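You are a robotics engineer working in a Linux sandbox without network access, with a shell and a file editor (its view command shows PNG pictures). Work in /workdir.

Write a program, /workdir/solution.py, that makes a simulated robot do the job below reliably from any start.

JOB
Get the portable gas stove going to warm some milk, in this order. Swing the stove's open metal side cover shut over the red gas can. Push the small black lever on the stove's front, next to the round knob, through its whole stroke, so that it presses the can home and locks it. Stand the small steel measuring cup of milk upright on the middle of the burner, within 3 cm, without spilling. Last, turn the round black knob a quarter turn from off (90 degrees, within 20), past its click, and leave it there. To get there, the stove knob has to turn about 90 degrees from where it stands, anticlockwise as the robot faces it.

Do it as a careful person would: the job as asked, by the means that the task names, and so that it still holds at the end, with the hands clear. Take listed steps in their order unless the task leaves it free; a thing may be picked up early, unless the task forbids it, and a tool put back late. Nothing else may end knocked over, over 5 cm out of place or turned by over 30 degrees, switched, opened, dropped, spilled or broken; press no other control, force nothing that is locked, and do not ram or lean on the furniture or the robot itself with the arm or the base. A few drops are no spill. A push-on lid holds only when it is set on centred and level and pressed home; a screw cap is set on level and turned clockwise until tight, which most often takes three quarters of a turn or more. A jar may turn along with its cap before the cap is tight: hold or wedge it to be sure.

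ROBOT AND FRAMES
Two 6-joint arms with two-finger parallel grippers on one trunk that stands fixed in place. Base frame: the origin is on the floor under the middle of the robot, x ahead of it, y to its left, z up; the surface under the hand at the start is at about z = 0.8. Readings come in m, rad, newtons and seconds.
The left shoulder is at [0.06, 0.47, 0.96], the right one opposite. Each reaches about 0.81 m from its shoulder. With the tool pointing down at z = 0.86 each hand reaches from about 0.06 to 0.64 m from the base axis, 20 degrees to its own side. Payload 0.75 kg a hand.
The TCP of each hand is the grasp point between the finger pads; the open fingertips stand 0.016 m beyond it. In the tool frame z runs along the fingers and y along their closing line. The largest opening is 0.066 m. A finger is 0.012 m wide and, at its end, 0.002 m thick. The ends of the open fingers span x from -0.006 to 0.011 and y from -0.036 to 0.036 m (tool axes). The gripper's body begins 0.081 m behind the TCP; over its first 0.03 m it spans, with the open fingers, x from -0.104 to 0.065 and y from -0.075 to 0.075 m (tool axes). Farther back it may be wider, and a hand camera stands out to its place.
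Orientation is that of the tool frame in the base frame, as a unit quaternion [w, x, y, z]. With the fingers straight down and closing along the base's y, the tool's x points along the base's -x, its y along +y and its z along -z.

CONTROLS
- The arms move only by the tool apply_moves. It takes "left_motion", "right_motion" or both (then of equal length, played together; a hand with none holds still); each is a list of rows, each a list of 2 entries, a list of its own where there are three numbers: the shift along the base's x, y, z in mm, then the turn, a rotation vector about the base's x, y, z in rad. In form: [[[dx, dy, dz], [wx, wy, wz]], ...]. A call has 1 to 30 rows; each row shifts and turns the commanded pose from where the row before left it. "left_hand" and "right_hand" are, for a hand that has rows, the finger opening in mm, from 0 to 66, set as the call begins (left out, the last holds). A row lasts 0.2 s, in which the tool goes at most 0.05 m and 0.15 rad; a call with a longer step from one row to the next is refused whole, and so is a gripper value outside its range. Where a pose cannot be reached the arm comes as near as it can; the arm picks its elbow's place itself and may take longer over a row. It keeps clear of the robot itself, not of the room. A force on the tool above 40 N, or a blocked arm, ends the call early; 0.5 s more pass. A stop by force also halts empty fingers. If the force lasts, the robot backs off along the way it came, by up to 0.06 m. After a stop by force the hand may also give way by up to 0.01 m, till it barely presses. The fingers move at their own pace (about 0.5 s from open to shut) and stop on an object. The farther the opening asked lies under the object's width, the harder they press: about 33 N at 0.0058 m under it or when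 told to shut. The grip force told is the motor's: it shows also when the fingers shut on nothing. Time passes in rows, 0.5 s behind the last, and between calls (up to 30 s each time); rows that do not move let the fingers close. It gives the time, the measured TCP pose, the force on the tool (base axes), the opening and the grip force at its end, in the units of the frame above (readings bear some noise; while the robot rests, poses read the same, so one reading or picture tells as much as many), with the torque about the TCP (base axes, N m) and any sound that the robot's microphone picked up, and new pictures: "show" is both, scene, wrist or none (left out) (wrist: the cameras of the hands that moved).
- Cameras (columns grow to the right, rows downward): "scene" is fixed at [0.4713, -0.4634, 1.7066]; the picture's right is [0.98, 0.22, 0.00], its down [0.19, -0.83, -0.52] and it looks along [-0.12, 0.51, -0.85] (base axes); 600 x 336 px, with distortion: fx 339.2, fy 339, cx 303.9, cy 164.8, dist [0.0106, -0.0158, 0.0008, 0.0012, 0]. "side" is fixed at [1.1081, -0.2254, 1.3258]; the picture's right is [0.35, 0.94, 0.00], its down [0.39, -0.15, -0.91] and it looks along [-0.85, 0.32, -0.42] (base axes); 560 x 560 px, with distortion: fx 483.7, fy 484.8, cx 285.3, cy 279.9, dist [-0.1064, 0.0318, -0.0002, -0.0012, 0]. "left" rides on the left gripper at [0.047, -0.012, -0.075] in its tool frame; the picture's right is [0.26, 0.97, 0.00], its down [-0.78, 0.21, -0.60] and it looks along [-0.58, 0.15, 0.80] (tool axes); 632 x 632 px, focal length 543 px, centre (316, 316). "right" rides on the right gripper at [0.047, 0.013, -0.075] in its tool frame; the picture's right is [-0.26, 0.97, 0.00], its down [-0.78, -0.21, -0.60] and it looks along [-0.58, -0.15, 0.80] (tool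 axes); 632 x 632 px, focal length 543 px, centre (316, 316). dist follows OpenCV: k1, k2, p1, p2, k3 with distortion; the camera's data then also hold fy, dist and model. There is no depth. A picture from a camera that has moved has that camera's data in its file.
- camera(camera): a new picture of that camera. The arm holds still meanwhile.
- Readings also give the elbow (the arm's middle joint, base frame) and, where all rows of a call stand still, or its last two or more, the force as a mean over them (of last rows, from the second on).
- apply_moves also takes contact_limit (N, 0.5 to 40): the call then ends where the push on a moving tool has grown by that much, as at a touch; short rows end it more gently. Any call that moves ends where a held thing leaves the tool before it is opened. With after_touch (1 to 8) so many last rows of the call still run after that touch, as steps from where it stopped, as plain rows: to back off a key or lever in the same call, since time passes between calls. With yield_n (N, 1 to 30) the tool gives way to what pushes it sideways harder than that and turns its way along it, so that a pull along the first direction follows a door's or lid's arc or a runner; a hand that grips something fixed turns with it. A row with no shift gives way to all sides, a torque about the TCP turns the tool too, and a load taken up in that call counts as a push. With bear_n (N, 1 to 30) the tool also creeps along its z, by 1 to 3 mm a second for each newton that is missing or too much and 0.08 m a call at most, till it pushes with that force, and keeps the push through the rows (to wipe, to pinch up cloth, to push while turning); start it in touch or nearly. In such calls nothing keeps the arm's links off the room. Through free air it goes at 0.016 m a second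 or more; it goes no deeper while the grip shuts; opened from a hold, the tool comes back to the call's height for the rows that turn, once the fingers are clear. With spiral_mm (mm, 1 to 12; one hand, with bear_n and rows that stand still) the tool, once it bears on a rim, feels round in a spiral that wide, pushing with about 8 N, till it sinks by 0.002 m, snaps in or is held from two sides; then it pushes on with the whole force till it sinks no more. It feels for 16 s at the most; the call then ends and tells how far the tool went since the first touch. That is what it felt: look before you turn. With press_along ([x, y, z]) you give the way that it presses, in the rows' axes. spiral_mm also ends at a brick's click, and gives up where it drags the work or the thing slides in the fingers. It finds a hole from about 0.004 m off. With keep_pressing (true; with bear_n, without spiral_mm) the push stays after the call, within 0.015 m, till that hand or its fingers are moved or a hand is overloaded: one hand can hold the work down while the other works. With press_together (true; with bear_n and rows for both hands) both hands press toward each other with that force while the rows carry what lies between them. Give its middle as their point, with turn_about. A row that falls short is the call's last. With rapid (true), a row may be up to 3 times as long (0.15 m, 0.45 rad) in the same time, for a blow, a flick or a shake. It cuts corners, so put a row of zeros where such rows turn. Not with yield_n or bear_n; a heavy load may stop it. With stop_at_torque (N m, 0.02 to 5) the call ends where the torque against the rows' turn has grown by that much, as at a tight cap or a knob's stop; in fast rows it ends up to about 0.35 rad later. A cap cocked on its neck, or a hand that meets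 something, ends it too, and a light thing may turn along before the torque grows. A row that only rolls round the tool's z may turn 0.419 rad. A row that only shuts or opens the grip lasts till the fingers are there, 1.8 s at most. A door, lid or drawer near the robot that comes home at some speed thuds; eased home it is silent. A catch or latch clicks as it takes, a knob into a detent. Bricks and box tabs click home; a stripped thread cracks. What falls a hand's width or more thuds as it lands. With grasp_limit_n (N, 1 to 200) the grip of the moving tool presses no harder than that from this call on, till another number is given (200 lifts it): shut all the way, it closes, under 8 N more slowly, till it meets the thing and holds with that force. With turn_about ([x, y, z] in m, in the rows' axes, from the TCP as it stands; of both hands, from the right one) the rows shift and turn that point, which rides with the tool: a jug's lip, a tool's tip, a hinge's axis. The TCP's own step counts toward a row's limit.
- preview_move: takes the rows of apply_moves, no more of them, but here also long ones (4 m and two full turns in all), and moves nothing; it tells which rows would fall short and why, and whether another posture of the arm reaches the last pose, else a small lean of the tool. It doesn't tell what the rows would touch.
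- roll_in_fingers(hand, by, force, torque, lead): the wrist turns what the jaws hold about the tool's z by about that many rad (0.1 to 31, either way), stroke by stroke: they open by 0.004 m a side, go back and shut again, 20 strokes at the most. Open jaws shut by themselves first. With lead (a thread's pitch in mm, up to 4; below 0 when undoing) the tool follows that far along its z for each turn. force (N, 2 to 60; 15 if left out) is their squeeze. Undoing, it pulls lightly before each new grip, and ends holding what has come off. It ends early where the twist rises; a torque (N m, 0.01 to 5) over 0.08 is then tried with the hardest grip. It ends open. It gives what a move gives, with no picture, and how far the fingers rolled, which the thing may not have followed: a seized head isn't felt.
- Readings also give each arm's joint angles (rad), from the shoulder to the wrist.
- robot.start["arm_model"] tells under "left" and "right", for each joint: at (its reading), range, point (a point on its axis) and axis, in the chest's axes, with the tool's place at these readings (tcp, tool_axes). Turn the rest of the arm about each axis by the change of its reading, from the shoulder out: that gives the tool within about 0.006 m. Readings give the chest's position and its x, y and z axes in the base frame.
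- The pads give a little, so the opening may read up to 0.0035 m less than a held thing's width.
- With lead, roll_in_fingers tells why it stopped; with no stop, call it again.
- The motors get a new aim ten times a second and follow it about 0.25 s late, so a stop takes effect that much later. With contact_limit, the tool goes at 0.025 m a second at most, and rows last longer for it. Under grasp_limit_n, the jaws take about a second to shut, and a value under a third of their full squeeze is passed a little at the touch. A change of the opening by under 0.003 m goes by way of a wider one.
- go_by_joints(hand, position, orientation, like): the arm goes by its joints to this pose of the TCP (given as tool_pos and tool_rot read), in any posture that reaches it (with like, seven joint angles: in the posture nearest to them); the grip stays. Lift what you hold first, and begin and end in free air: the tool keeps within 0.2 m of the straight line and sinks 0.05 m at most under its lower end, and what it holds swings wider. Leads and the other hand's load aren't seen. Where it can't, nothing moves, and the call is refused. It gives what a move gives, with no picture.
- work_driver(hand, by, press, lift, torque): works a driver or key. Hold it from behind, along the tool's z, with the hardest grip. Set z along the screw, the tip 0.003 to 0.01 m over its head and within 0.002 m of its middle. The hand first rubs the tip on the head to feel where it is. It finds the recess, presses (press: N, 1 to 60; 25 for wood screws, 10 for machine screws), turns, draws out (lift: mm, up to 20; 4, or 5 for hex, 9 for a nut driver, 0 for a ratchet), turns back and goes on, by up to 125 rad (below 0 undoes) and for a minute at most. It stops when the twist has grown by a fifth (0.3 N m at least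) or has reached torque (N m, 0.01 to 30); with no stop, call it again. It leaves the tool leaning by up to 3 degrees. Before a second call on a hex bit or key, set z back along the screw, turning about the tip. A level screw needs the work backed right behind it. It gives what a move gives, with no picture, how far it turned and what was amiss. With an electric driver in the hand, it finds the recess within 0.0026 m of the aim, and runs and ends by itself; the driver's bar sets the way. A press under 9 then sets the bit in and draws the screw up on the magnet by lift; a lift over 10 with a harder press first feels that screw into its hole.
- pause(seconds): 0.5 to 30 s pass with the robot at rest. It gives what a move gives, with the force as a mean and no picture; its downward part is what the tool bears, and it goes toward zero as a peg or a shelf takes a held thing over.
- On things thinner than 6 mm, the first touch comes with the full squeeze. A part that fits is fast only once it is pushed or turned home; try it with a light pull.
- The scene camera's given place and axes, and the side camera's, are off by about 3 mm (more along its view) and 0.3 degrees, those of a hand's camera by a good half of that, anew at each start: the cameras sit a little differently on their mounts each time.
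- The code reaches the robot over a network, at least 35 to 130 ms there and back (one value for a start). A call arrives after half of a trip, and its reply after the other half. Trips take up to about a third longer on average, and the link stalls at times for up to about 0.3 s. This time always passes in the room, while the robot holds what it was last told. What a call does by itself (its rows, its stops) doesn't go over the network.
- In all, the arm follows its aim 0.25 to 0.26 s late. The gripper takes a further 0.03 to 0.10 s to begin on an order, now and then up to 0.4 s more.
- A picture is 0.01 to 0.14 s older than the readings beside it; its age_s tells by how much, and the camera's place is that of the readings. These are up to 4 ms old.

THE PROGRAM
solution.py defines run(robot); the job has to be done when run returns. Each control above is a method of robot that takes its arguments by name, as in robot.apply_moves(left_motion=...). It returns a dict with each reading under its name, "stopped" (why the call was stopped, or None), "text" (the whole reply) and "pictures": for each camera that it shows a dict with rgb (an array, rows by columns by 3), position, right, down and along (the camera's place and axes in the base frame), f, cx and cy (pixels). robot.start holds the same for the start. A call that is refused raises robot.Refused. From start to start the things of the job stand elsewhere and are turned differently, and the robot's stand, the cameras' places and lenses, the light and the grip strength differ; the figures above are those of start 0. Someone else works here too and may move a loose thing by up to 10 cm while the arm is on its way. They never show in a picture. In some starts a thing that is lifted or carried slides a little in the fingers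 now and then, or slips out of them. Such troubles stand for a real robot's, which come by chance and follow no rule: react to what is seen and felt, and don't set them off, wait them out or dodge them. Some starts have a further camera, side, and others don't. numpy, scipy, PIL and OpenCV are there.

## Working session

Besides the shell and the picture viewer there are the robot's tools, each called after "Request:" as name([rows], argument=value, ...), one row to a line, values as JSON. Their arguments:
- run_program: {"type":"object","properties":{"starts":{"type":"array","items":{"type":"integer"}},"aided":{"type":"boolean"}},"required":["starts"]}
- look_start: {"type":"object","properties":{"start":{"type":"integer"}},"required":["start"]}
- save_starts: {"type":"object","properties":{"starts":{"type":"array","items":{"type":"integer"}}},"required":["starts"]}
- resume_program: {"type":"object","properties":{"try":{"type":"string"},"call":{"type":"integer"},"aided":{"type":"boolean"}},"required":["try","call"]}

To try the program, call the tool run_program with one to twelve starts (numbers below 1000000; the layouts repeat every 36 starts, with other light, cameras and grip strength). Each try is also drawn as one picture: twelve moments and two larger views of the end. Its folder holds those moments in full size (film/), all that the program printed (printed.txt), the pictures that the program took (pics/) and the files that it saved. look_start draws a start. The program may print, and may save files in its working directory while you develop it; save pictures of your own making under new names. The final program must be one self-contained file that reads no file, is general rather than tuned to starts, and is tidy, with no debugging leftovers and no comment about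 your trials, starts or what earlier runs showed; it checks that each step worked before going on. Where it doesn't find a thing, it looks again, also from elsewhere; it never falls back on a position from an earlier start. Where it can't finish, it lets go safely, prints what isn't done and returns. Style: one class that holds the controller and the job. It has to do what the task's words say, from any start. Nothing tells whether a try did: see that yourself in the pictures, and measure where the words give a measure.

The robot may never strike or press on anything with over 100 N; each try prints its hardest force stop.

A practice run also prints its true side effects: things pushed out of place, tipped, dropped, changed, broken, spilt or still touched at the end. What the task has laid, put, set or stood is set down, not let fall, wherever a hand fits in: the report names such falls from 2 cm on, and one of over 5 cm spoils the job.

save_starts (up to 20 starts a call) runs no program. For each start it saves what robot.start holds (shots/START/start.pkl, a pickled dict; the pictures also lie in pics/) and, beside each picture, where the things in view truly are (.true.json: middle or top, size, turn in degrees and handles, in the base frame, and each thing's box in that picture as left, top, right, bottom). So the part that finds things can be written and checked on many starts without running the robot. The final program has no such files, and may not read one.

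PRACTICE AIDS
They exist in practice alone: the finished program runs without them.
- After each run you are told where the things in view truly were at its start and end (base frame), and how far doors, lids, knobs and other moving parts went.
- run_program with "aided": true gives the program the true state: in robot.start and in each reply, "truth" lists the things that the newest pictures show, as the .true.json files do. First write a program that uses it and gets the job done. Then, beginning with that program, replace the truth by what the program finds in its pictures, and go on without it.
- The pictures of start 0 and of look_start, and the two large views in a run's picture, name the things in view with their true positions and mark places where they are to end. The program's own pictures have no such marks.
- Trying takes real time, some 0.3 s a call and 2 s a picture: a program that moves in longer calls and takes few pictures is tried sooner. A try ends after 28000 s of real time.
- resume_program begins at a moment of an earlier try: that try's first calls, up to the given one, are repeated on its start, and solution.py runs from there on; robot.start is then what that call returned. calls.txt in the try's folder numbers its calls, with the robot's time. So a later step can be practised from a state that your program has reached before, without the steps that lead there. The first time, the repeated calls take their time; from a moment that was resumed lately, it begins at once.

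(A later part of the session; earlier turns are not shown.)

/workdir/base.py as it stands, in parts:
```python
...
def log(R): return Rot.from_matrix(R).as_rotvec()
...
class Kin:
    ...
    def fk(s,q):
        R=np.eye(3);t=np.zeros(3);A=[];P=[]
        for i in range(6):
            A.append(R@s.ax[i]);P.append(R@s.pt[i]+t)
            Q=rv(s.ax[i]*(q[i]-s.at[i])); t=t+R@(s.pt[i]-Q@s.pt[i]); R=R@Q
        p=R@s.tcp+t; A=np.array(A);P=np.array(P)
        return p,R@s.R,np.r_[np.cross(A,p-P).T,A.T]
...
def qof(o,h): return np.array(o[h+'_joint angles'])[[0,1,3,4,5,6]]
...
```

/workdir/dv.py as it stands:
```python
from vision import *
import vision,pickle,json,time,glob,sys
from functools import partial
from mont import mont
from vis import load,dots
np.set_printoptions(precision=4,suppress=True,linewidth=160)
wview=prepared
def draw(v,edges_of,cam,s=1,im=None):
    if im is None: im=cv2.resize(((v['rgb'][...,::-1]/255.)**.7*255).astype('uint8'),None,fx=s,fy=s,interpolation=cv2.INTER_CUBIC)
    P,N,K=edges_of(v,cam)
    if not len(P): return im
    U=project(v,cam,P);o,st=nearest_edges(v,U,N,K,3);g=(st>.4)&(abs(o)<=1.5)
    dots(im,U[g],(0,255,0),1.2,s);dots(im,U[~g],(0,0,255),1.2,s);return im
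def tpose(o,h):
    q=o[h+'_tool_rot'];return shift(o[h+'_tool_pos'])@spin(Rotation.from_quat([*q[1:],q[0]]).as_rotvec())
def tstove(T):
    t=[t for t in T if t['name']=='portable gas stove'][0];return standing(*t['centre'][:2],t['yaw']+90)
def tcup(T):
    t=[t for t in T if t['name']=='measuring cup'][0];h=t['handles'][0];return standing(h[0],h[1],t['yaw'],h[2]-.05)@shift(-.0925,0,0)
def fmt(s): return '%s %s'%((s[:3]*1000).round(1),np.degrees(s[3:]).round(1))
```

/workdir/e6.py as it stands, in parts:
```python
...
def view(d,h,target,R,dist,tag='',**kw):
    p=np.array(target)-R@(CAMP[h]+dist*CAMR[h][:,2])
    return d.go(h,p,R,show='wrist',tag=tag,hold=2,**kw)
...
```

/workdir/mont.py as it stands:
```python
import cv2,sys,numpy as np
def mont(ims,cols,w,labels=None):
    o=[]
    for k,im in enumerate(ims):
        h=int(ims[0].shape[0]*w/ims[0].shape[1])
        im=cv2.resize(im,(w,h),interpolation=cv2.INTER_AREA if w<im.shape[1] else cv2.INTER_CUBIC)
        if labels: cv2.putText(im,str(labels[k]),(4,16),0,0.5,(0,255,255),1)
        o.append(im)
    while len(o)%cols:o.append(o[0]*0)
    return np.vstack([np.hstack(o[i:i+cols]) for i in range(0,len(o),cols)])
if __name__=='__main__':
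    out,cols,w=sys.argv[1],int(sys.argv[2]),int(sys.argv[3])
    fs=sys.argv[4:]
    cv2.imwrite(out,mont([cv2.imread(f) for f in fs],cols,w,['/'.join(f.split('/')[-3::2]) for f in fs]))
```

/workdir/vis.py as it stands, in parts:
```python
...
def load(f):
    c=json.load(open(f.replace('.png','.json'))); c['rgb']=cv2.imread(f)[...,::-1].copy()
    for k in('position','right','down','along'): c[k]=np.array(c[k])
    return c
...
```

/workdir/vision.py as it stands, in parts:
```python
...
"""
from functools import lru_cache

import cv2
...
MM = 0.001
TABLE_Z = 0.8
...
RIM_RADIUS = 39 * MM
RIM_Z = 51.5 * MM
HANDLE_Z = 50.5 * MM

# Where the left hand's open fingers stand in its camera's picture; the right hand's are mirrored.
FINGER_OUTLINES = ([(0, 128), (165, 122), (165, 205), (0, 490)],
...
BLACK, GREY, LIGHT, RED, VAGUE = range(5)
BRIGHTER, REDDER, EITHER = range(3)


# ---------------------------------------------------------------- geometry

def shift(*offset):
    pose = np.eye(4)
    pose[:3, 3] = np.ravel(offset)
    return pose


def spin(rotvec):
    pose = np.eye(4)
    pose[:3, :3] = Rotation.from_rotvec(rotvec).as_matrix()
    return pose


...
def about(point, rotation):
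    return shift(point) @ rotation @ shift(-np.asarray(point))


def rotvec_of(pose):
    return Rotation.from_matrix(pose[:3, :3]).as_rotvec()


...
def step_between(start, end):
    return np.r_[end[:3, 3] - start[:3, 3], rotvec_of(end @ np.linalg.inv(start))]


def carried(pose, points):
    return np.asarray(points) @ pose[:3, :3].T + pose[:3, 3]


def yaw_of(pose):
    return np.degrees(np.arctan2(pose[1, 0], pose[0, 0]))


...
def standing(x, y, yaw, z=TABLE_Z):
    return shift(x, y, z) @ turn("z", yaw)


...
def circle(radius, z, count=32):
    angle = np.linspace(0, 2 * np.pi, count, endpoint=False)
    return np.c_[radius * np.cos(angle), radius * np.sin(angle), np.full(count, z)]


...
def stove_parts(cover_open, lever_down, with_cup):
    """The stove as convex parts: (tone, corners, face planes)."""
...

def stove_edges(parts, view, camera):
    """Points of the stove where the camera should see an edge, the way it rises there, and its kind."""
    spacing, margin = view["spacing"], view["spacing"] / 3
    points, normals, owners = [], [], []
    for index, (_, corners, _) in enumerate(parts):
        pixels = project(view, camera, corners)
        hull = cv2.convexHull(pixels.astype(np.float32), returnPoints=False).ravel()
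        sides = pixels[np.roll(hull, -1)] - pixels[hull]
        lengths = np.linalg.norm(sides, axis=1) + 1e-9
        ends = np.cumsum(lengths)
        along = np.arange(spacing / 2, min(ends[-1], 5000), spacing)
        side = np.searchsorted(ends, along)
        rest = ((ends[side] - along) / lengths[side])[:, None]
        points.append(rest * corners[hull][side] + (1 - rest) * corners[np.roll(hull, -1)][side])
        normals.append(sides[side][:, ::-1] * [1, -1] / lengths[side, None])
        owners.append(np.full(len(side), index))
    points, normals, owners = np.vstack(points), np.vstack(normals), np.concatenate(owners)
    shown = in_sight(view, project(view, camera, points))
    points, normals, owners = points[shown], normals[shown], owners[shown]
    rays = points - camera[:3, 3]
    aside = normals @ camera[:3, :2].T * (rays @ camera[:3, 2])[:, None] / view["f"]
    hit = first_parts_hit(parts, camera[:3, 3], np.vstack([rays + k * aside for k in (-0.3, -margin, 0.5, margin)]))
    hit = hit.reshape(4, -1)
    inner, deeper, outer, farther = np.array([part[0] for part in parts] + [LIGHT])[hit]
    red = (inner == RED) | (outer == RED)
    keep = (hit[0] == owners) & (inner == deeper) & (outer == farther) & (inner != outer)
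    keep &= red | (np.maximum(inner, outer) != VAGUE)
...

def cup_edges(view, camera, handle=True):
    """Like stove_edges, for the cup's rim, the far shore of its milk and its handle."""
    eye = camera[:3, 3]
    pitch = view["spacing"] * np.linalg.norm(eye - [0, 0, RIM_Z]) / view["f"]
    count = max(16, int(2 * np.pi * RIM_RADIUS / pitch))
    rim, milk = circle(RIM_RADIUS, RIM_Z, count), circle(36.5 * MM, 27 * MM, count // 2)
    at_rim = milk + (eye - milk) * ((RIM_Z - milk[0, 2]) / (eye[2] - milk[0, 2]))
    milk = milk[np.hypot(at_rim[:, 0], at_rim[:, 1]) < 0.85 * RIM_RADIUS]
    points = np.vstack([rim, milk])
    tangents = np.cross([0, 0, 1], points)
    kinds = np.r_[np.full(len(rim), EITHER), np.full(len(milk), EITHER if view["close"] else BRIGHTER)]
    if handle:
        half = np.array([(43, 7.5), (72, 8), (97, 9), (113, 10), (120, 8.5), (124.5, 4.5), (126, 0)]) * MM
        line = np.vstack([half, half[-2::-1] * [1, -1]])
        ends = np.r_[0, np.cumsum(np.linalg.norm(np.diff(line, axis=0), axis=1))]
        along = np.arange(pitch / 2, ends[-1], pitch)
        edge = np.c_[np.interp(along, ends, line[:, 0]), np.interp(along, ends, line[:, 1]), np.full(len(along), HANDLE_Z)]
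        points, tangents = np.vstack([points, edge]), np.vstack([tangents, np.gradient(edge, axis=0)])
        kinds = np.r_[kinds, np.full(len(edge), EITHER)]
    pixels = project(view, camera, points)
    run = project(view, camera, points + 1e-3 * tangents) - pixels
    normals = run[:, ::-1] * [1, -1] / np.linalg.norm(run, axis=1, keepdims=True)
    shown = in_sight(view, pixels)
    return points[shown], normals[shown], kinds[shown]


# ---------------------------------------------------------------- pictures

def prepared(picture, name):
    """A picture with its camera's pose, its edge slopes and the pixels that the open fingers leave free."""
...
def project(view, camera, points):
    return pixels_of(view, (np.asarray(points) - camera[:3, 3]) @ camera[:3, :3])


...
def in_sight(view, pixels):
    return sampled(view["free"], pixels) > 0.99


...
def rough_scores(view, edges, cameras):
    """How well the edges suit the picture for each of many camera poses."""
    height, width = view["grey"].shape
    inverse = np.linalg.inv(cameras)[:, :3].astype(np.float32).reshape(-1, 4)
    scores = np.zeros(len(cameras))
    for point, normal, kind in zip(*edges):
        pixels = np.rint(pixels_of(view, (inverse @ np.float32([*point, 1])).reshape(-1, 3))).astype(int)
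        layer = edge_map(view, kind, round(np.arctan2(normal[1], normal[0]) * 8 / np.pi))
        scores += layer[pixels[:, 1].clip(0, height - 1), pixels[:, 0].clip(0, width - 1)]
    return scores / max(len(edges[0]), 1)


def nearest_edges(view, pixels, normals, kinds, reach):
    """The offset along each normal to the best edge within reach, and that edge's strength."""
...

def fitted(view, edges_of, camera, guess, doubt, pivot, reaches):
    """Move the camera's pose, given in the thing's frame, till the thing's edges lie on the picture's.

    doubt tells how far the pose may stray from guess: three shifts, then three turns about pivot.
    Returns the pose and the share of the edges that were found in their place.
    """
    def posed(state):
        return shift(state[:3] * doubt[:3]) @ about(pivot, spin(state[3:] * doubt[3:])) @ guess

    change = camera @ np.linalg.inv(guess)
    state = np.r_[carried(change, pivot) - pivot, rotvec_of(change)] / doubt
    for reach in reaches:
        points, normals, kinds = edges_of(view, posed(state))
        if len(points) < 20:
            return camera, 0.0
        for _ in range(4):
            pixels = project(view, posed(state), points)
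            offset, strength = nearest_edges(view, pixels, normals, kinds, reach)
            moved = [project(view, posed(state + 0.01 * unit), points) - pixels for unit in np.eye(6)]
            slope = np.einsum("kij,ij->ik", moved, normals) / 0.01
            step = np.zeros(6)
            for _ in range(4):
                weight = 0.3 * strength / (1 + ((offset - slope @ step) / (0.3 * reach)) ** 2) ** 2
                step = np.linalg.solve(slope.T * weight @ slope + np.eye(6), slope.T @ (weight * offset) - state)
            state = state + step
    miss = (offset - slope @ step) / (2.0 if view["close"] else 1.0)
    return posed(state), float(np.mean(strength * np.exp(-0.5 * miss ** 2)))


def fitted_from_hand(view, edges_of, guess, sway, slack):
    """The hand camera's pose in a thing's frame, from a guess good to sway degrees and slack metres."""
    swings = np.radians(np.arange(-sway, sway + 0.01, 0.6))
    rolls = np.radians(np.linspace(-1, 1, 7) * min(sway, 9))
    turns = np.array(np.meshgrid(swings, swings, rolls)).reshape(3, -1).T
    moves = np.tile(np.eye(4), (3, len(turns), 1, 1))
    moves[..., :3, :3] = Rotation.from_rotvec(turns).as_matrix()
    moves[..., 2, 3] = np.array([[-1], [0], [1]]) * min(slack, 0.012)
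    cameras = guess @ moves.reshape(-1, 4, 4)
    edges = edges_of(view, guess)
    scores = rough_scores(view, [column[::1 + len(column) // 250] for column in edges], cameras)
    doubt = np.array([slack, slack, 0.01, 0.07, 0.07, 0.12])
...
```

View /workdir/v/b.png

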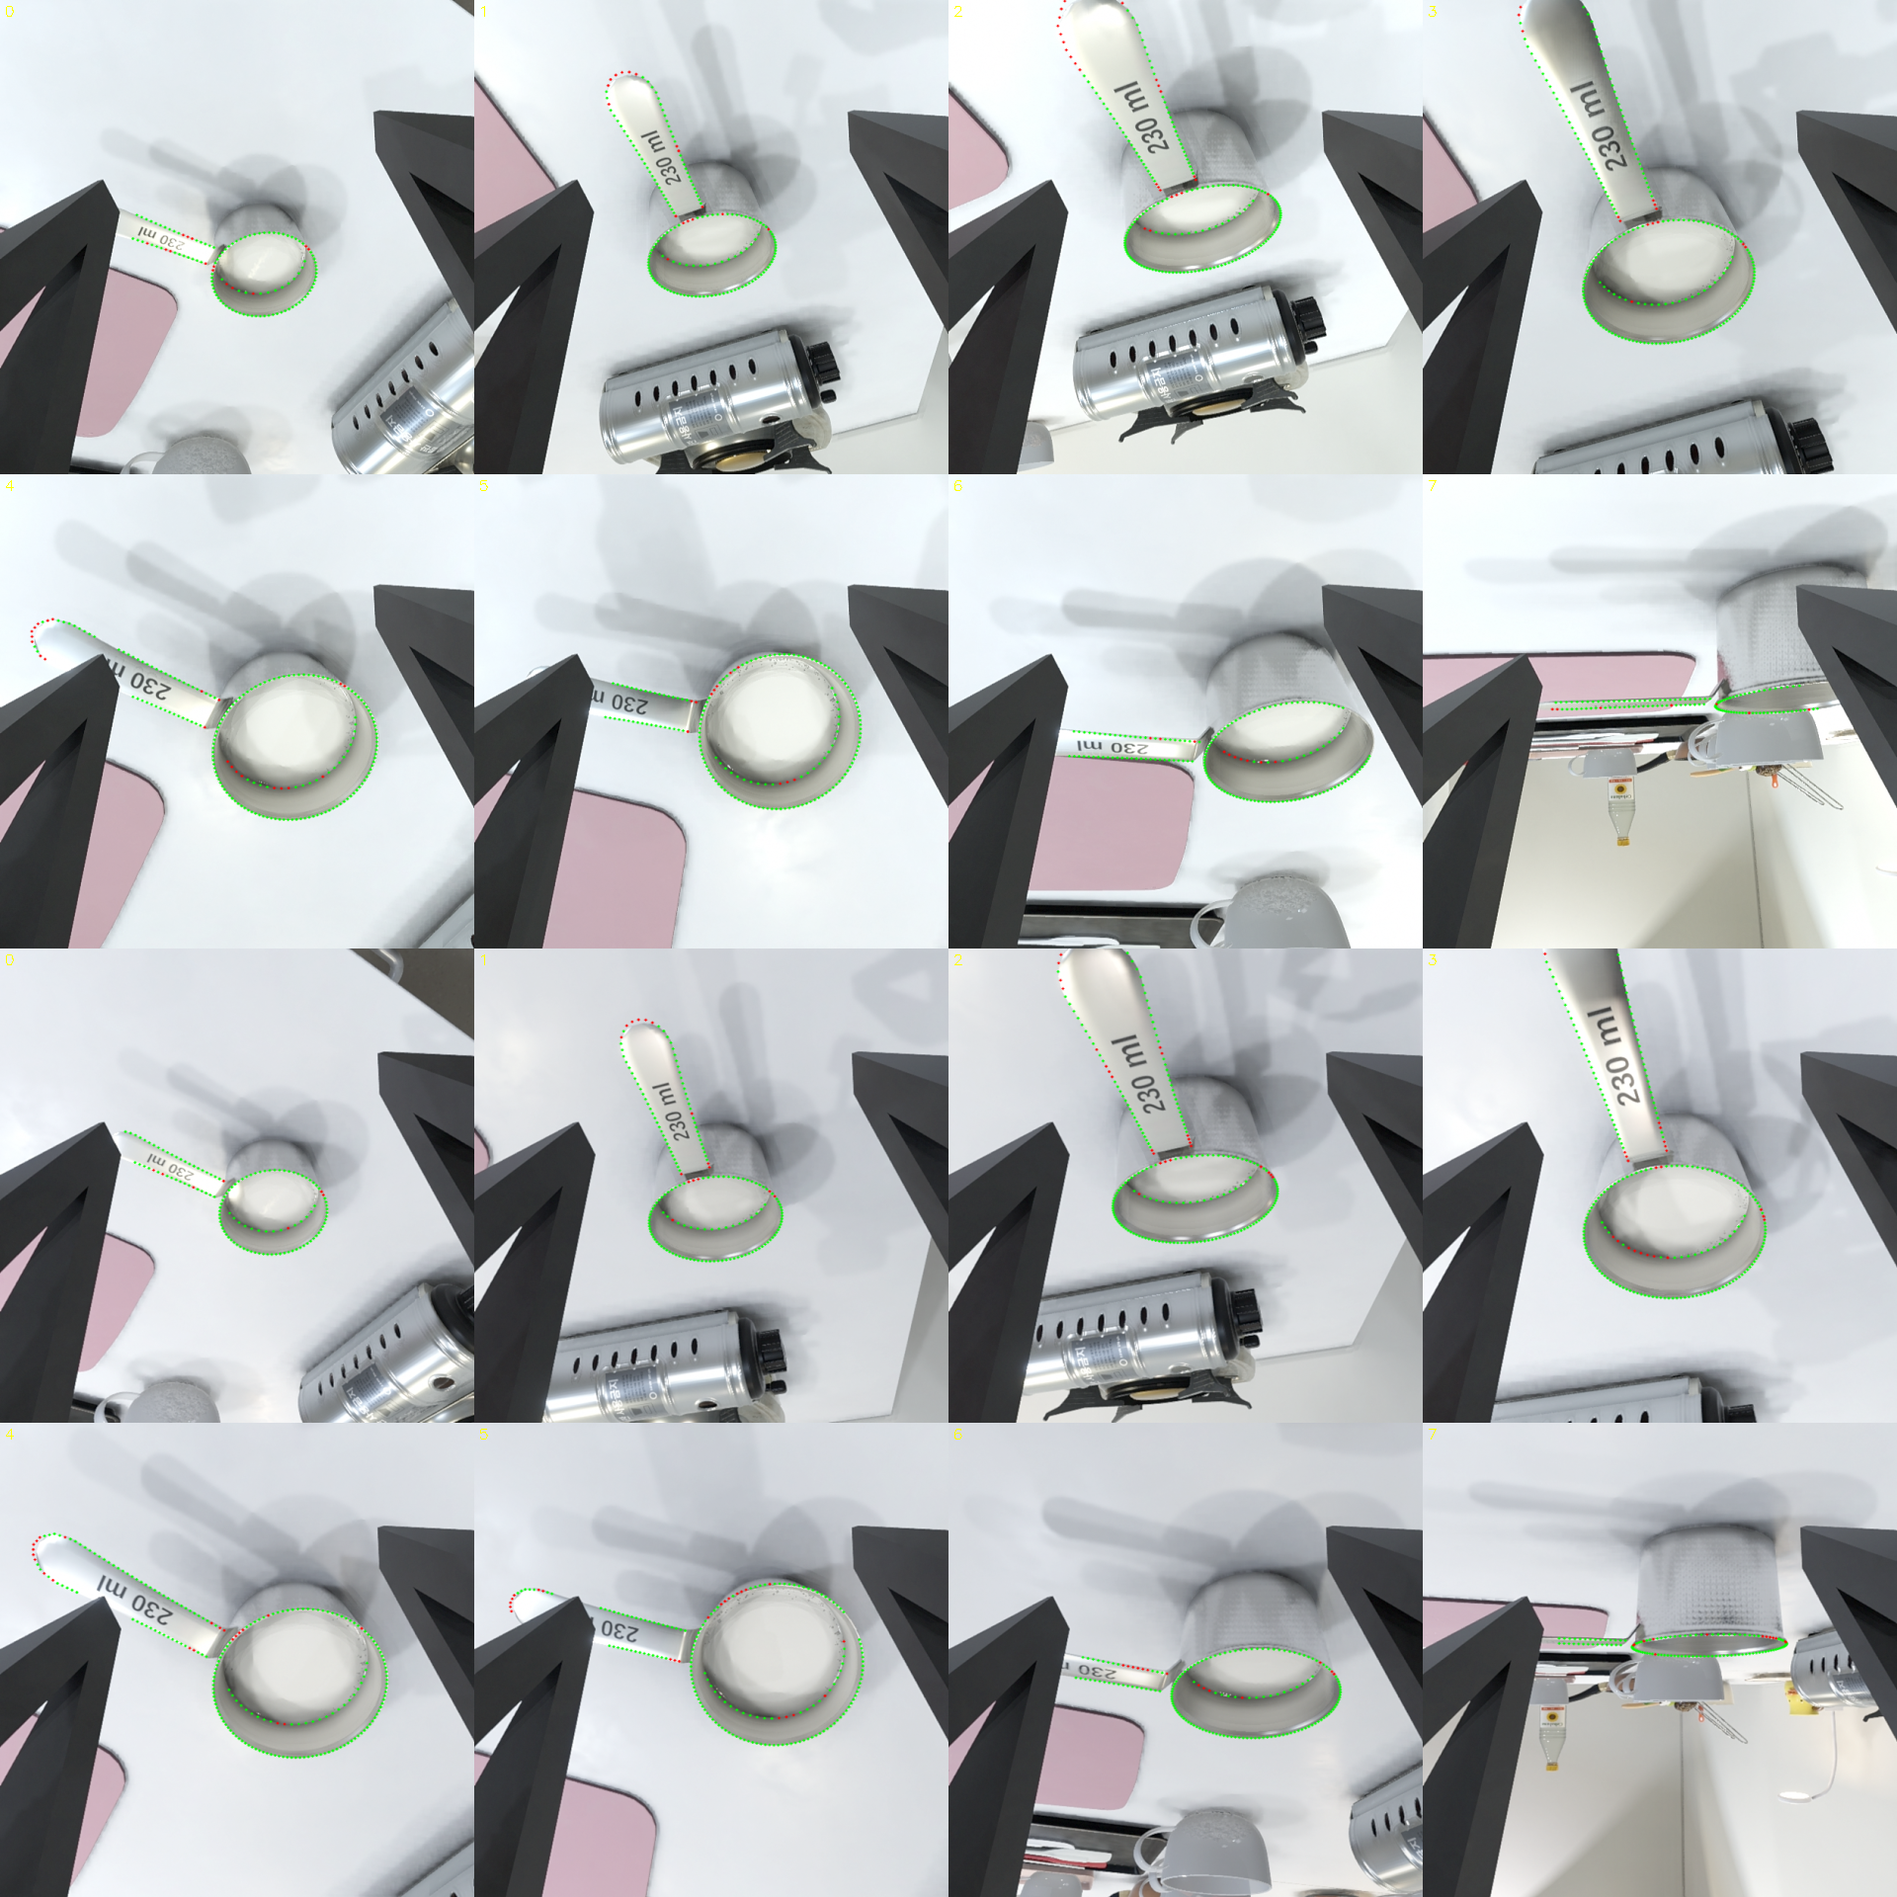

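```bash
cd /workdir && sed -i 's/(113, 10), (120, 8.5), (124.5, 4.5), (126, 0)/(112, 9.8), (119, 8.2), (123.3, 4.5), (124.7, 0)/; s/\[(43, 7.5), (72, 8)/[(45, 7.3), (72, 8)/' vision.py && cat > t3.py <<'E'
from dv import *
from base import Kin,qof
D={}
for run in('008_start19','008_start9'):
  L=pickle.load(open(f'runs/{run}/log.pkl','rb'));S=tstove(L[0]['truth']);n=0
  for o in L:
    try: C=tcup(o['truth'])
    except Exception: pass
    if 'left' in o['pictures']: h='left';E=partial(stove_edges,stove_parts(n<3,False,False));n+=1;X=S
    elif 'right' in o['pictures']: h='right';E=cup_edges;X=C
    else: continue
    v=wview(o['pictures'][h],h)
    cam,sc=fitted_from_hand(v,E,np.linalg.inv(X)@v['pose'],10,.015)
    T=tpose(o,h);Tt=X@cam@np.linalg.inv(v['pose'])@T
    k=Kin(L[0],h);p,R,J=k.fk(qof(o,h))
    D.setdefault((run,h),[]).append((qof(o,h),T,Tt,J,p,R,np.linalg.inv(T)@v['pose']))
pickle.dump(D,open('D.pkl','wb'))
E
python3 t3.py; cat > t4.py <<'E'
from dv import *
D=pickle.load(open('D.pkl','rb'))
def sk(v): return np.cross(np.eye(3),v)
for k,d in D.items():
    A=[];b=[]
    for q,T,Tt,J,p,R,M in d:
        R=T[:3,:3];c=R@M[:3,3]
        A.append(np.c_[J,np.r_[R,np.zeros((3,3))],np.r_[sk(c)@R,R]]);b.append(step_between(T,Tt))
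    w=np.tile([1e3/1.5]*3+[57/.5]*3,len(d));A=np.vstack(A);b=np.concatenate(b)
    pr=np.r_[[.04]*6,[.002]*3,[.003]*3]
    x=np.linalg.solve(A.T*w**2@A+np.diag(1/pr**2),A.T@(w**2*b))
    print(k,np.degrees(x[:6]).round(1),fmt(x[6:]))
    r=(b-A@x).reshape(-1,6)
    for (q,T,Tt,J,p,R,M),e in zip(d,r): print('  ',q.round(2),fmt(e),((p-T[:3,3])*1000).round(1))
    print(fmt(r.std(0)))
E
python3 t4.py
```

```text
('008_start19', 'left') [ 2.4  0.2 -0.5 -5.2 -1.4 -1.2] [ 2.4 -3.4  1.6] [-0.3 -0.2  0. ]
   [0.56 0.02 1.49 0.   1.65 0.56] [-0.3  0.2  0.4] [-0.3 -0.1  0.3] [0.2 0.2 0.1]
   [0.63 0.13 1.29 0.03 1.8  0.3 ] [-0.8  2.   0.2] [-0.8 -0.4  0. ] [-0.1 -0.3 -0.6]
   [ 0.81  0.01  1.92 -0.16  1.01  0.62] [ 0.3 -0.1 -3.2] [ 0.3 -1.  -0.3] [ 0.4  0.2 -0.6]
   [0.64 0.17 1.28 0.03 1.81 0.38] [ 0.7  0.9 -0.8] [-0.5 -0.1  0.2] [ 0.3  0.3 -0.5]
   [0.56 0.52 0.72 0.1  2.19 0.35] [ 1.2  3.4 -1.3] [-0.8 -0.1  0.3] [-0.5 -0.1 -0.4]
   [ 0.84 -0.2   2.05 -0.19  1.05  0.65] [-1.2 -2.2 -1.2] [ 0.2 -0.6  0.1] [ 0.2 -0.1  0.1]
   [ 1.   -0.15  2.35 -0.71  0.6   1.27] [-2.  -3.9 -0.6] [ 1.8 -0.2  0.3] [ 0.4 -0.  -0. ]
   [ 0.94  0.04  2.23 -0.6   0.56  1.13] [ 2.4 -2.  -4.3] [ 3.4 -0.7  0. ] [ 0.7  0.  -0.1]
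   [ 1.08  0.12  2.45 -1.71  0.58  2.35] [-1.3  5.8 -6. ] [-3.1 -1.2 -0.4] [0.3 0.3 0. ]
   [ 1.11  0.27  1.86 -0.59  1.04  1.76] [-0.4 -0.2  0.5] [0.1 0.5 0.3] [0.2 0.1 0. ]
   [ 0.58 -0.1   2.44  0.59  0.31 -0.82] [6.3 0.6 5.1] [ 0.   2.1 -1.5] [0.3 0.3 0.2]
   [ 0.58 -0.06  2.09  0.14  0.91 -0.55] [ 1.9 -1.8 -0.2] [-0.1 -0.3 -0.3] [ 0.2 -0.  -0.2]
   [0.74 0.26 1.58 0.05 1.41 0.46] [ 0.3 -0.8  0.2] [-0.2 -0.4  0. ] [ 0.1  0.3 -0.2]
   [0.41 0.46 1.13 0.04 1.75 0.15] [ 0.3  1.4 -0.7] [-0.  -0.   0.4] [-0.1 -0.2  0.4]
   [ 0.3   0.21  1.68  0.08  1.18 -0.52] [-0.6 -0.7  0.7] [ 0.4 -0.3  0.3] [-0.3  0.3 -0.8]
   [ 0.27  0.01  1.7   0.08  1.33 -0.54] [-1.1 -1.7  0.1] [ 0.4 -0.3  0.3] [0.2 0.2 0.1]
   [-0.02  0.3   1.47  0.33  1.42 -1.65] [-4.  -1.7  0.3] [ 0.6 -0.7  0.3] [ 0.2  0.2 -0.5]
   [-0.21 -0.05  2.2   0.8   0.97 -1.72] [-2.5 -0.7  1.9] [ 1.1 -0.6  0.3] [0.5 0.2 0.7]
   [ 0.75 -0.31  2.45 -0.72  0.53  1.11] [-2.8 -0.7  0.8] [ 0.3 -0.1  0.2] [-0.1  0.  -0.3]
   [ 0.75  0.18  1.63 -0.32  1.22  1.26] [-1.4  0.3  0.5] [0.1 0.2 0.4] [ 0.5  0.2 -0.1]
   [ 0.36 -0.55  1.95 -0.05  1.6   0.36] [-2.1 -2.4  4.3] [-0.2  0.2  0.2] [0.2 0.2 0.1]
[2.1 2.1 2.4] [1.2 0.6 0.4]
('008_start19', 'right') [-2.   0.5 -0.3  4.9  1.2 -0.6] [-1.4 -3.5 -1.4] [-0.1 -0.1  0. ]
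   [ 0.74  0.23  1.44  0.02  1.5  -0.05] [-0.3  1.4 -0.2] [-0.8 -0.4 -0. ] [-0.2  0.4 -0.3]
   [ 0.49  0.38  1.46  0.18  1.26 -1.13] [ 0.3  0.3 -2. ] [0.4 0.2 0. ] [ 0.2  0.  -0.5]
   [ 0.48  0.45  1.52  0.38  1.05 -1.27] [ 0.   1.6 -1. ] [0.4 0.4 0.1] [0.  0.5 0.1]
   [ 0.63  0.6   1.21  0.02  1.37 -0.95] [ 0.2 -1.1  0.4] [ 0.2  0.1 -0.1] [ 0.5 -0.7 -0.8]
   [ 0.71  0.68  0.99  0.    1.66 -0.07] [0.7 0.7 2.5] [-0.4  0.5 -0.2] [0.6 0.1 0.7]
   [0.7  1.06 0.23 0.13 2.17 0.29] [ 0.2 -1.3  0.5] [ 0.4  0.3 -0.1] [ 0.   0.1 -0. ]
   [ 0.86  0.34  1.66 -0.22  0.98  0.52] [ 2.2 -0.4 -0.7] [ 0.5 -0.   0.4] [ 0.4 -0.3  0.1]
   [ 1.06  0.28  2.14 -1.38  0.57  1.79] [-2.5 -0.9  0.6] [ 0.3 -0.7  0.2] [-0.2 -0.  -0.6]
[1.2 1.1 1.2] [0.4 0.4 0.2]
('008_start9', 'left') [ 0.3 -0.2  0.4 -0.1 -1.2 -3.2] [1.4 0.4 0.7] [-0.2  0.   0. ]
   [ 0.65 -0.08  1.35  0.    1.88  0.65] [-0.6 -3.2  5. ] [-0.1  0.6  0.4] [-0.2  0.3 -0.1]
   [0.58 0.3  1.06 0.02 1.87 0.24] [-3.6 -3.   0.8] [ 0.4 -0.3  0.2] [-0.4 -0.3  0.1]
   [ 0.72  0.13  1.79 -0.13  1.02  0.51] [-0.2  0.  -1.5] [ 0.3 -0.5 -0.1] [-0.4  0.3  0. ]
   [0.57 0.32 1.04 0.03 1.88 0.32] [-0.4  1.9 -2. ] [-0.5 -0.1  0. ] [ 0.3  0.4 -0.1]
   [0.52 0.6  0.56 0.07 2.19 0.3 ] [-1.   3.2 -2.7] [-0.6 -0.2  0. ] [-0.3  0.   0.2]
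   [ 0.77 -0.17  2.06 -0.22  0.94  0.61] [-0.5 -0.5 -1. ] [ 0.3 -0.4  0.1] [-0.2  0.3 -0.4]
   [ 0.92 -0.1   2.35 -0.88  0.5   1.37] [ 1.4 -0.7 -0.1] [ 0.7 -0.2  0.5] [-0.1  0.5 -0.7]
   [ 0.88  0.08  2.22 -0.75  0.48  1.23] [-0.9  0.5  1.5] [-0.6  0.   0.2] [-0.1  0.1 -0.1]
   [ 1.    0.18  2.44 -1.94  0.61  2.52] [-3.5 -0.4  2.5] [0.4 0.4 0.4] [0.1 0.7 0.1]
   [ 1.07  0.31  1.83 -0.68  1.01  1.78] [1.6 0.3 0. ] [0.  0.2 0.4] [-0.3  0.3 -0.3]
   [ 0.49 -0.02  2.41  0.99  0.29 -1.28] [3.7 4.4 3.9] [ 2.1 -0.  -2.1] [-0.3  0.2 -0. ]
   [ 0.5  -0.01  2.05  0.23  0.85 -0.68] [ 1.7 -0.7 -0.2] [ 0.1 -0.1 -0.4] [-0.5 -0.1 -0.5]
   [0.7  0.28 1.55 0.02 1.35 0.44] [-1.   0.3 -1.7] [-0.2 -0.5 -0.1] [0.3 0.3 0.2]
   [0.39 0.51 1.05 0.02 1.71 0.13] [-0.2  1.2 -1.8] [-0.4  0.   0.2] [ 0.2 -0.2 -0.1]
   [ 0.26  0.26  1.61  0.13  1.12 -0.58] [ 0.  -0.6 -0.9] [-0.  -0.1  0.2] [-0.   0.2  0. ]
   [ 0.22  0.06  1.66  0.13  1.27 -0.6 ] [-0.2 -0.9 -0.7] [ 0.  -0.1  0.2] [0.2 0.1 0.1]
   [-0.05  0.41  1.32  0.4   1.47 -1.67] [-2.8 -1.1 -1.3] [-0.2 -0.3  0.2] [ 0.4  0.  -0.1]
   [-0.23  0.06  2.12  0.9   0.98 -1.81] [ 0.  -0.5  1.8] [ 0.3 -0.   0.1] [-0.5 -0.4 -0.3]
   [ 0.67 -0.24  2.44 -0.91  0.41  1.24] [0.4 1.  2.5] [-0.   0.2  0.3] [-0.   0.4  0.3]
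   [ 0.72  0.23  1.58 -0.39  1.18  1.26] [-1.  -0.4 -4. ] [ 0.5 -1.1  0.7] [0.2 0.4 0.1]
   [ 0.42 -0.66  2.04 -0.09  1.57  0.41] [-1.2  0.4  1.4] [-0.7  0.1  0.3] [-0.   0.4 -0.7]
[1.6 1.7 2.2] [0.6 0.3 0.5]
('008_start9', 'right') [ 0.2  0.5 -0.4 -0.6 -0.4  0. ] [-2.6 -0.5  1.3] [ 0.1 -0.  -0. ]
   [ 0.75  0.25  1.42  0.02  1.51 -0.03] [0.3 0.2 2.1] [-0.5  0.1  0.1] [ 0.1  0.3 -0.5]
   [ 0.51  0.38  1.45  0.18  1.25 -1.11] [ 0.1  0.3 -2.2] [ 0.5 -0.2 -0. ] [-0.   0.7  0.5]
   [ 0.49  0.46  1.5   0.38  1.06 -1.25] [-0.2  1.1 -1.3] [ 0.4 -0.2 -0.1] [ 0.   0.1 -0.3]
   [ 0.65  0.61  1.18  0.02  1.37 -0.93] [-0.5  0.   0. ] [ 0.2 -0.2 -0. ] [ 0.1 -0.1 -0.5]
   [ 0.72  0.69  0.96  0.01  1.66 -0.06] [ 0.1 -1.2  0.6] [0.4 0.3 0.1] [-0.1  0.5  0.6]
   [0.71 1.06 0.24 0.12 2.15 0.27] [1.2 2.4 1.2] [-1.   0.6 -0.5] [-0.1  0.6  0.3]
   [ 0.88  0.36  1.66 -0.24  0.97  0.52] [-0.3 -2.4 -0.4] [ 0.3 -0.5  0.9] [ 0.5 -0.2  0. ]
   [ 1.08  0.3   2.13 -1.41  0.59  1.8 ] [1.3 1.1 0.2] [-0.   0.5 -0.4] [-0.4  0.2 -0.4]
[0.6 1.4 1.3] [0.5 0.3 0.4]
```

```bash
cd /workdir && python3 - <<'E'
s=open('vision.py').read()
a=s.index('def fitted(')
s=s[:a]+'''def fitted(view, edges_of, camera, guess, doubt, pivot, reaches):
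    """Move the camera's pose, given in the thing's frame, till the thing's edges lie on the picture's.

    doubt tells how far the pose may stray from guess: three shifts, then three turns about pivot.
    """
    def posed(state):
        return shift(state[:3] * doubt[:3]) @ about(pivot, spin(state[3:] * doubt[3:])) @ guess

    change = camera @ np.linalg.inv(guess)
    state = np.r_[carried(change, pivot) - pivot, rotvec_of(change)] / doubt
    for reach in reaches:
        points, normals, kinds = edges_of(view, posed(state))
        if len(points) < 30:
            return Fit(0.0, camera, np.diag(doubt ** 2))
        for _ in range(4):
            pixels = project(view, posed(state), points)
            offset, strength = nearest_edges(view, pixels, normals, kinds, reach)
            moved = [project(view, posed(state + 0.01 * unit), points) - pixels for unit in np.eye(6)]
            slope = np.einsum("kij,ij->ik", moved, normals) / 0.01
            step = np.zeros(6)
            for _ in range(4):
                weight = 0.3 * strength / (1 + ((offset - slope @ step) / (0.3 * reach)) ** 2) ** 2
                spread = np.linalg.inv(slope.T * weight @ slope + np.eye(6))
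                step = spread @ (slope.T @ (weight * offset) - state)
            state = state + step
    miss = (offset - slope @ step) / (2.0 if view["close"] else 1.0)
    score = np.sum(strength * np.exp(-0.5 * miss ** 2)) / (len(miss) + 8)
    return Fit(score, posed(state), spread * np.outer(doubt, doubt))


def fitted_from_hand(view, edges_of, guess, sway, slack=0.015):
    """The hand camera's pose in a thing's frame, from a guess good to sway degrees and slack metres."""
    swings = np.radians(np.arange(-sway, sway + 0.01, 0.6))
    rolls = np.radians(np.linspace(-1, 1, 7) * min(sway, 9))
    turns = np.array(np.meshgrid(swings, swings, rolls)).reshape(3, -1).T
    moves = np.tile(np.eye(4), (3, len(turns), 1, 1))
    moves[..., :3, :3] = Rotation.from_rotvec(turns).as_matrix()
    moves[..., 2, 3] = np.array([[-0.8], [0], [0.8]]) * slack
    cameras = guess @ moves.reshape(-1, 4, 4)
    scores = rough_scores(view, edges_of(view, guess), cameras)
    doubt = np.array([slack, slack, 0.01, 0.07, 0.07, 0.12])
    fits = []
    for _ in range(4):
        camera = cameras[np.argmax(scores)]
        scores[np.einsum("nij,ij->n", cameras[:, :3, :3], camera[:3, :3]) > 1 + 2 * np.cos(0.04)] = -np.inf
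        fits.append(fitted(view, edges_of, camera, guess, doubt, guess[:3, 3], (12, 6, 3)))
    return max(fits, key=lambda fit: fit.score)


def found_on_table(view, edges_of, xs, ys, yaws):
    """The likeliest poses of a thing that stands within these spans, as (score, pose), best first."""
    tile = 0.16
    steps = np.arange(-tile / 2, tile / 2, 0.004)
    grid = np.array(np.meshgrid(steps, steps, np.radians([-6, -3, 0, 3, 6]))).reshape(3, -1).T
    peaks = []
    for x, y, yaw in product(np.arange(*xs, tile) + tile / 2, np.arange(*ys, tile) + tile / 2, np.arange(*yaws, 15)):
        poses = np.tile(shift(x, y, TABLE_Z), (len(grid), 1, 1))
        poses[:, :2, 3] += grid[:, :2]
        shown = in_sight(view, project(view, view["pose"], poses[:, :3, 3] + [0, 0, RIM_Z]))
        if not shown.any():
            continue
        poses[:, :3, :3] = Rotation.from_rotvec((grid[:, 2:] + np.radians(yaw)) * [0, 0, 1]).as_matrix()
        poses = poses[shown]
        middle = standing(*poses[:, :2, 3].mean(axis=0), yaw)
        edges = edges_of(view, np.linalg.inv(middle) @ view["pose"], whole=True)
        scores = rough_scores(view, edges, np.linalg.inv(poses) @ view["pose"])
        peaks.append((scores.max(), poses[np.argmax(scores)]))
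    found = []
    for _, pose in sorted(peaks, key=lambda peak: -peak[0])[:6 if view["close"] else 16]:
        guess = np.linalg.inv(pose) @ view["pose"]
        if view["close"]:
            fit = fitted_from_hand(view, edges_of, guess, sway=3, slack=0.025)
        else:
            doubt = np.array([0.01, 0.01, 0.003, 0.003, 0.003, 0.1])
            fit = fitted(view, edges_of, guess, guess, doubt, np.zeros(3), (3, 2))
        pose = view["pose"] @ np.linalg.inv(fit.camera)
        found.append((fit.score, standing(*pose[:2, 3], yaw_of(pose))))
    return sorted(found, key=lambda entry: -entry[0])
'''
s=s.replace('from functools import lru_cache\n','from collections import namedtuple\nfrom functools import lru_cache, partial\nfrom itertools import product\n')
s=s.replace('BRIGHTER, REDDER, EITHER = range(3)\n','''BRIGHTER, REDDER, EITHER = range(3)

# The share of a thing's edges found in their place, the camera's pose in its frame, and that pose's covariance.
Fit = namedtuple("Fit", "score camera spread")
''')
s=s.replace('def stove_edges(parts, view, camera):','def stove_edges(parts, view, camera, whole=False):').replace("shown = in_sight(view, project(view, camera, points))\n","shown = in_sight(view, project(view, camera, points)) | whole\n")
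a=s.index('def cup_edges');b=s.index('# ---------------------------------------------------------------- pictures')
s=s[:a]+'''def cup_edges(view, camera, whole=False):
    """Like stove_edges, for the cup's rim, the far shore of its milk and its handle."""
    eye = camera[:3, 3]
    pitch = min(view["spacing"] * np.linalg.norm(eye - [0, 0, RIM_Z]) / view["f"], 8 * MM)
    count = int(2 * np.pi * RIM_RADIUS / pitch)
    rim, milk = circle(RIM_RADIUS, RIM_Z, count), circle(36.5 * MM, MILK_Z, count // (2 if view["close"] else 1))
    at_rim = milk + (eye - milk) * ((RIM_Z - MILK_Z) / (eye[2] - MILK_Z))
    milk = milk[np.hypot(at_rim[:, 0], at_rim[:, 1]) < 0.85 * RIM_RADIUS]
    half = np.array([(45, 7.3), (72, 8), (97, 9), (112, 9.8), (119, 8.2), (123.3, 4.5), (124.7, 0)]) * MM
    line = np.vstack([half, half[-2::-1] * [1, -1]])
    ends = np.r_[0, np.cumsum(np.linalg.norm(np.diff(line, axis=0), axis=1))]
    along = np.arange(pitch / 2, ends[-1], pitch)
    handle = np.c_[np.interp(along, ends, line[:, 0]), np.interp(along, ends, line[:, 1]), 0 * along + HANDLE_Z]
    points = np.vstack([milk, rim, handle])
    tangents = np.vstack([np.cross(points[:-len(handle)], [0, 0, 1]), np.gradient(handle, axis=0)])
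    kinds = np.where(np.arange(len(points)) < len(milk), EITHER if view["close"] else BRIGHTER, EITHER)
    pixels = project(view, camera, points)
    run = project(view, camera, points + 1e-3 * tangents) - pixels
    normals = run[:, ::-1] * [-1, 1] / (np.linalg.norm(run, axis=1, keepdims=True) + 1e-12)
    shown = in_sight(view, pixels) | whole
    return points[shown], normals[shown], kinds[shown]


'''+s[b:]
s=s.replace('HANDLE_Z = 50.5 * MM\n','HANDLE_Z = 50.5 * MM\nMILK_Z = 27 * MM\n')
s=s.replace('''    scores = np.zeros(len(cameras))
    for point''','''    edges = [column[::1 + len(column) // 200] for column in edges]
    scores = np.zeros(len(cameras))
    for point''')
open('vision.py','w').write(s)
E
cat > t5.py <<'E'
from dv import *
from multiprocessing import Pool
cam,what=sys.argv[1:3]
def f(n):
    o=pickle.load(open(f'shots/{n}/start.pkl','rb'));T=sum([json.load(open(g))['things'] for g in glob.glob(f'shots/{n}/pics/*.true.json')],[])
    v=prepared(o['pictures'][cam],cam);t=time.time()
    if what=='cup': X=tcup(T);E=cup_edges;r=found_on_table(v,E,(.2,.68),(-.48,.48),(-180,180))
    else: X=tstove(T);E=partial(stove_edges,stove_parts(True,False,False));r=found_on_table(v,E,(.31,.78),(.03,.5),(-30,31))
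    if not r: return f'{n} none'
    e=[step_between(X,p) for s,p in r];ok=[np.linalg.norm(a[:2])<.035 and abs(a[5])<.2 for a in e]
    return f'{n} {ok[0]} {r[0][0]:.2f} {(e[0][:2]*1000).round()} {np.degrees(e[0][5]):.1f} good {max([s for (s,p),k in zip(r,ok) if k]+[0]):.2f} else {max([s for (s,p),a in zip(r,e) if np.linalg.norm(a[:2])>.035]+[0]):.2f} t{time.time()-t:.0f}'
cv2.setNumThreads(1)
with Pool(2) as p: print('\n'.join(p.map(f,range(40))))
E
export OMP_NUM_THREADS=1 OPENBLAS_NUM_THREADS=1; python3 t5.py scene cup; python3 t5.py scene stove
```

```text
0 True 0.63 [ 5. -5.] -1.1 good 0.63 else 0.46 t9
1 True 0.72 [-2.  5.] 0.2 good 0.72 else 0.00 t9
2 True 0.74 [-5. -1.] -0.4 good 0.74 else 0.00 t8
3 True 0.69 [5. 3.] -0.6 good 0.69 else 0.43 t7
4 True 0.69 [ 2. -3.] -1.7 good 0.69 else 0.00 t8
5 True 0.76 [ 1. -3.] -0.7 good 0.76 else 0.00 t9
6 True 0.71 [ 4. -2.] -0.7 good 0.71 else 0.41 t7
7 True 0.64 [ 1. -3.] -0.7 good 0.64 else 0.00 t7
8 True 0.69 [-5. -2.] -0.6 good 0.69 else 0.00 t8
9 True 0.77 [-2. -3.] 0.5 good 0.77 else 0.00 t7
10 True 0.69 [-6.  4.] -1.2 good 0.69 else 0.47 t8
11 True 0.70 [5. 3.] -1.0 good 0.70 else 0.41 t8
12 True 0.63 [0. 0.] -1.3 good 0.63 else 0.50 t7
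13 True 0.76 [ 2. -8.] 0.7 good 0.76 else 0.45 t9
14 True 0.71 [ 5. 10.] -0.3 good 0.71 else 0.00 t7
15 True 0.61 [ 3. -7.] -0.6 good 0.61 else 0.40 t7
16 True 0.73 [2. 0.] 0.1 good 0.73 else 0.00 t8
17 True 0.66 [2. 1.] -1.8 good 0.66 else 0.00 t8
18 True 0.70 [-1.  1.] 0.2 good 0.70 else 0.48 t9
19 True 0.68 [ 2. -0.] -0.9 good 0.68 else 0.44 t8
20 True 0.67 [ 5. -4.] -1.7 good 0.67 else 0.00 t8
21 True 0.70 [-1.  8.] -0.3 good 0.70 else 0.00 t8
22 True 0.69 [1. 2.] -0.3 good 0.69 else 0.52 t9
23 True 0.74 [ 5. -3.] 0.0 good 0.74 else 0.00 t9
24 True 0.72 [ 4. -4.] -0.1 good 0.72 else 0.38 t8
25 True 0.70 [-3. -7.] 0.7 good 0.70 else 0.00 t10
26 True 0.74 [  5. -13.] -0.9 good 0.74 else 0.49 t8
27 True 0.73 [ 1. -3.] -0.8 good 0.73 else 0.00 t8
28 True 0.57 [0. 2.] -0.6 good 0.57 else 0.00 t8
29 True 0.67 [ 5. -6.] -0.7 good 0.67 else 0.36 t8
30 True 0.66 [-2. -9.] 0.5 good 0.66 else 0.49 t8
31 True 0.71 [-7. -6.] -0.4 good 0.71 else 0.00 t8
32 True 0.72 [-2.  1.] -0.9 good 0.72 else 0.00 t8
33 True 0.66 [-0. -2.] -0.5 good 0.66 else 0.45 t8
34 True 0.68 [ 5. -7.] -1.5 good 0.68 else 0.00 t8
35 True 0.69 [ 4. -4.] -0.9 good 0.69 else 0.00 t7
36 True 0.67 [ 2. -0.] -0.8 good 0.67 else 0.39 t8
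37 True 0.72 [-1. -3.] -0.5 good 0.72 else 0.00 t8
38 True 0.75 [2. 0.] -0.3 good 0.75 else 0.00 t7
39 True 0.67 [  1. -13.] -0.9 good 0.67 else 0.00 t7
0 True 0.65 [2. 1.] -0.4 good 0.65 else 0.16 t4
1 True 0.57 [-3.  7.] -0.6 good 0.57 else 0.20 t5
2 True 0.58 [-7.  1.] -0.5 good 0.58 else 0.16 t5
3 True 0.61 [5. 3.] -1.0 good 0.61 else 0.18 t6
4 True 0.59 [ 0. -0.] -0.8 good 0.59 else 0.17 t5
5 True 0.59 [ 3. -3.] -1.0 good 0.59 else 0.17 t4
6 True 0.67 [2. 3.] -0.3 good 0.67 else 0.16 t5
7 True 0.61 [-2. -3.] -0.4 good 0.61 else 0.16 t5
8 True 0.57 [-7. -2.] -0.7 good 0.57 else 0.19 t6
9 True 0.60 [-2.  0.] -0.3 good 0.60 else 0.17 t5
10 True 0.58 [-10.   7.] -0.7 good 0.58 else 0.16 t5
11 True 0.58 [6. 8.] -1.1 good 0.58 else 0.19 t5
12 True 0.62 [1. 4.] -0.8 good 0.62 else 0.19 t5
13 True 0.61 [ -2. -10.] -0.2 good 0.61 else 0.21 t6
14 True 0.71 [ 5. 15.] -0.5 good 0.71 else 0.27 t5
15 True 0.63 [ 2. -6.] -0.5 good 0.63 else 0.18 t5
16 True 0.60 [1. 3.] -0.8 good 0.60 else 0.19 t6
17 True 0.58 [0. 1.] 0.2 good 0.58 else 0.14 t5
18 True 0.56 [-2. 10.] -1.1 good 0.56 else 0.18 t5
19 True 0.60 [2. 4.] -0.7 good 0.60 else 0.15 t5
20 True 0.59 [ 3. -3.] -0.3 good 0.59 else 0.17 t5
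21 True 0.56 [-2. 10.] -0.9 good 0.56 else 0.18 t5
22 True 0.58 [0. 5.] -0.5 good 0.58 else 0.22 t5
23 True 0.68 [ 1. -3.] -0.0 good 0.68 else 0.20 t4
24 True 0.54 [ 3. -2.] -0.7 good 0.54 else 0.17 t6
25 True 0.59 [-2. -4.] -0.2 good 0.59 else 0.17 t6
26 True 0.61 [  5. -15.] -0.8 good 0.61 else 0.32 t5
27 True 0.70 [ 2. -2.] -1.2 good 0.70 else 0.28 t5
28 True 0.59 [-2.  4.] -0.6 good 0.59 else 0.15 t5
29 True 0.56 [ 1. -7.] -0.5 good 0.56 else 0.14 t5
30 True 0.61 [-4. -4.] -0.6 good 0.61 else 0.16 t4
31 True 0.59 [-8. -5.] -0.4 good 0.59 else 0.17 t5
32 True 0.59 [-1.  4.] -0.8 good 0.59 else 0.19 t4
33 True 0.61 [-2.  2.] -0.6 good 0.61 else 0.14 t5
34 True 0.60 [ 1. -8.] -0.4 good 0.60 else 0.18 t5
35 True 0.62 [ 3. -4.] -0.6 good 0.62 else 0.16 t5
36 True 0.57 [0. 7.] -0.9 good 0.57 else 0.15 t5
37 True 0.60 [-3. -7.] -0.4 good 0.60 else 0.25 t4
38 True 0.60 [-0.  2.] -0.4 good 0.60 else 0.17 t6
39 True 0.59 [ -2. -15.] -0.8 good 0.59 else 0.23 t4
```

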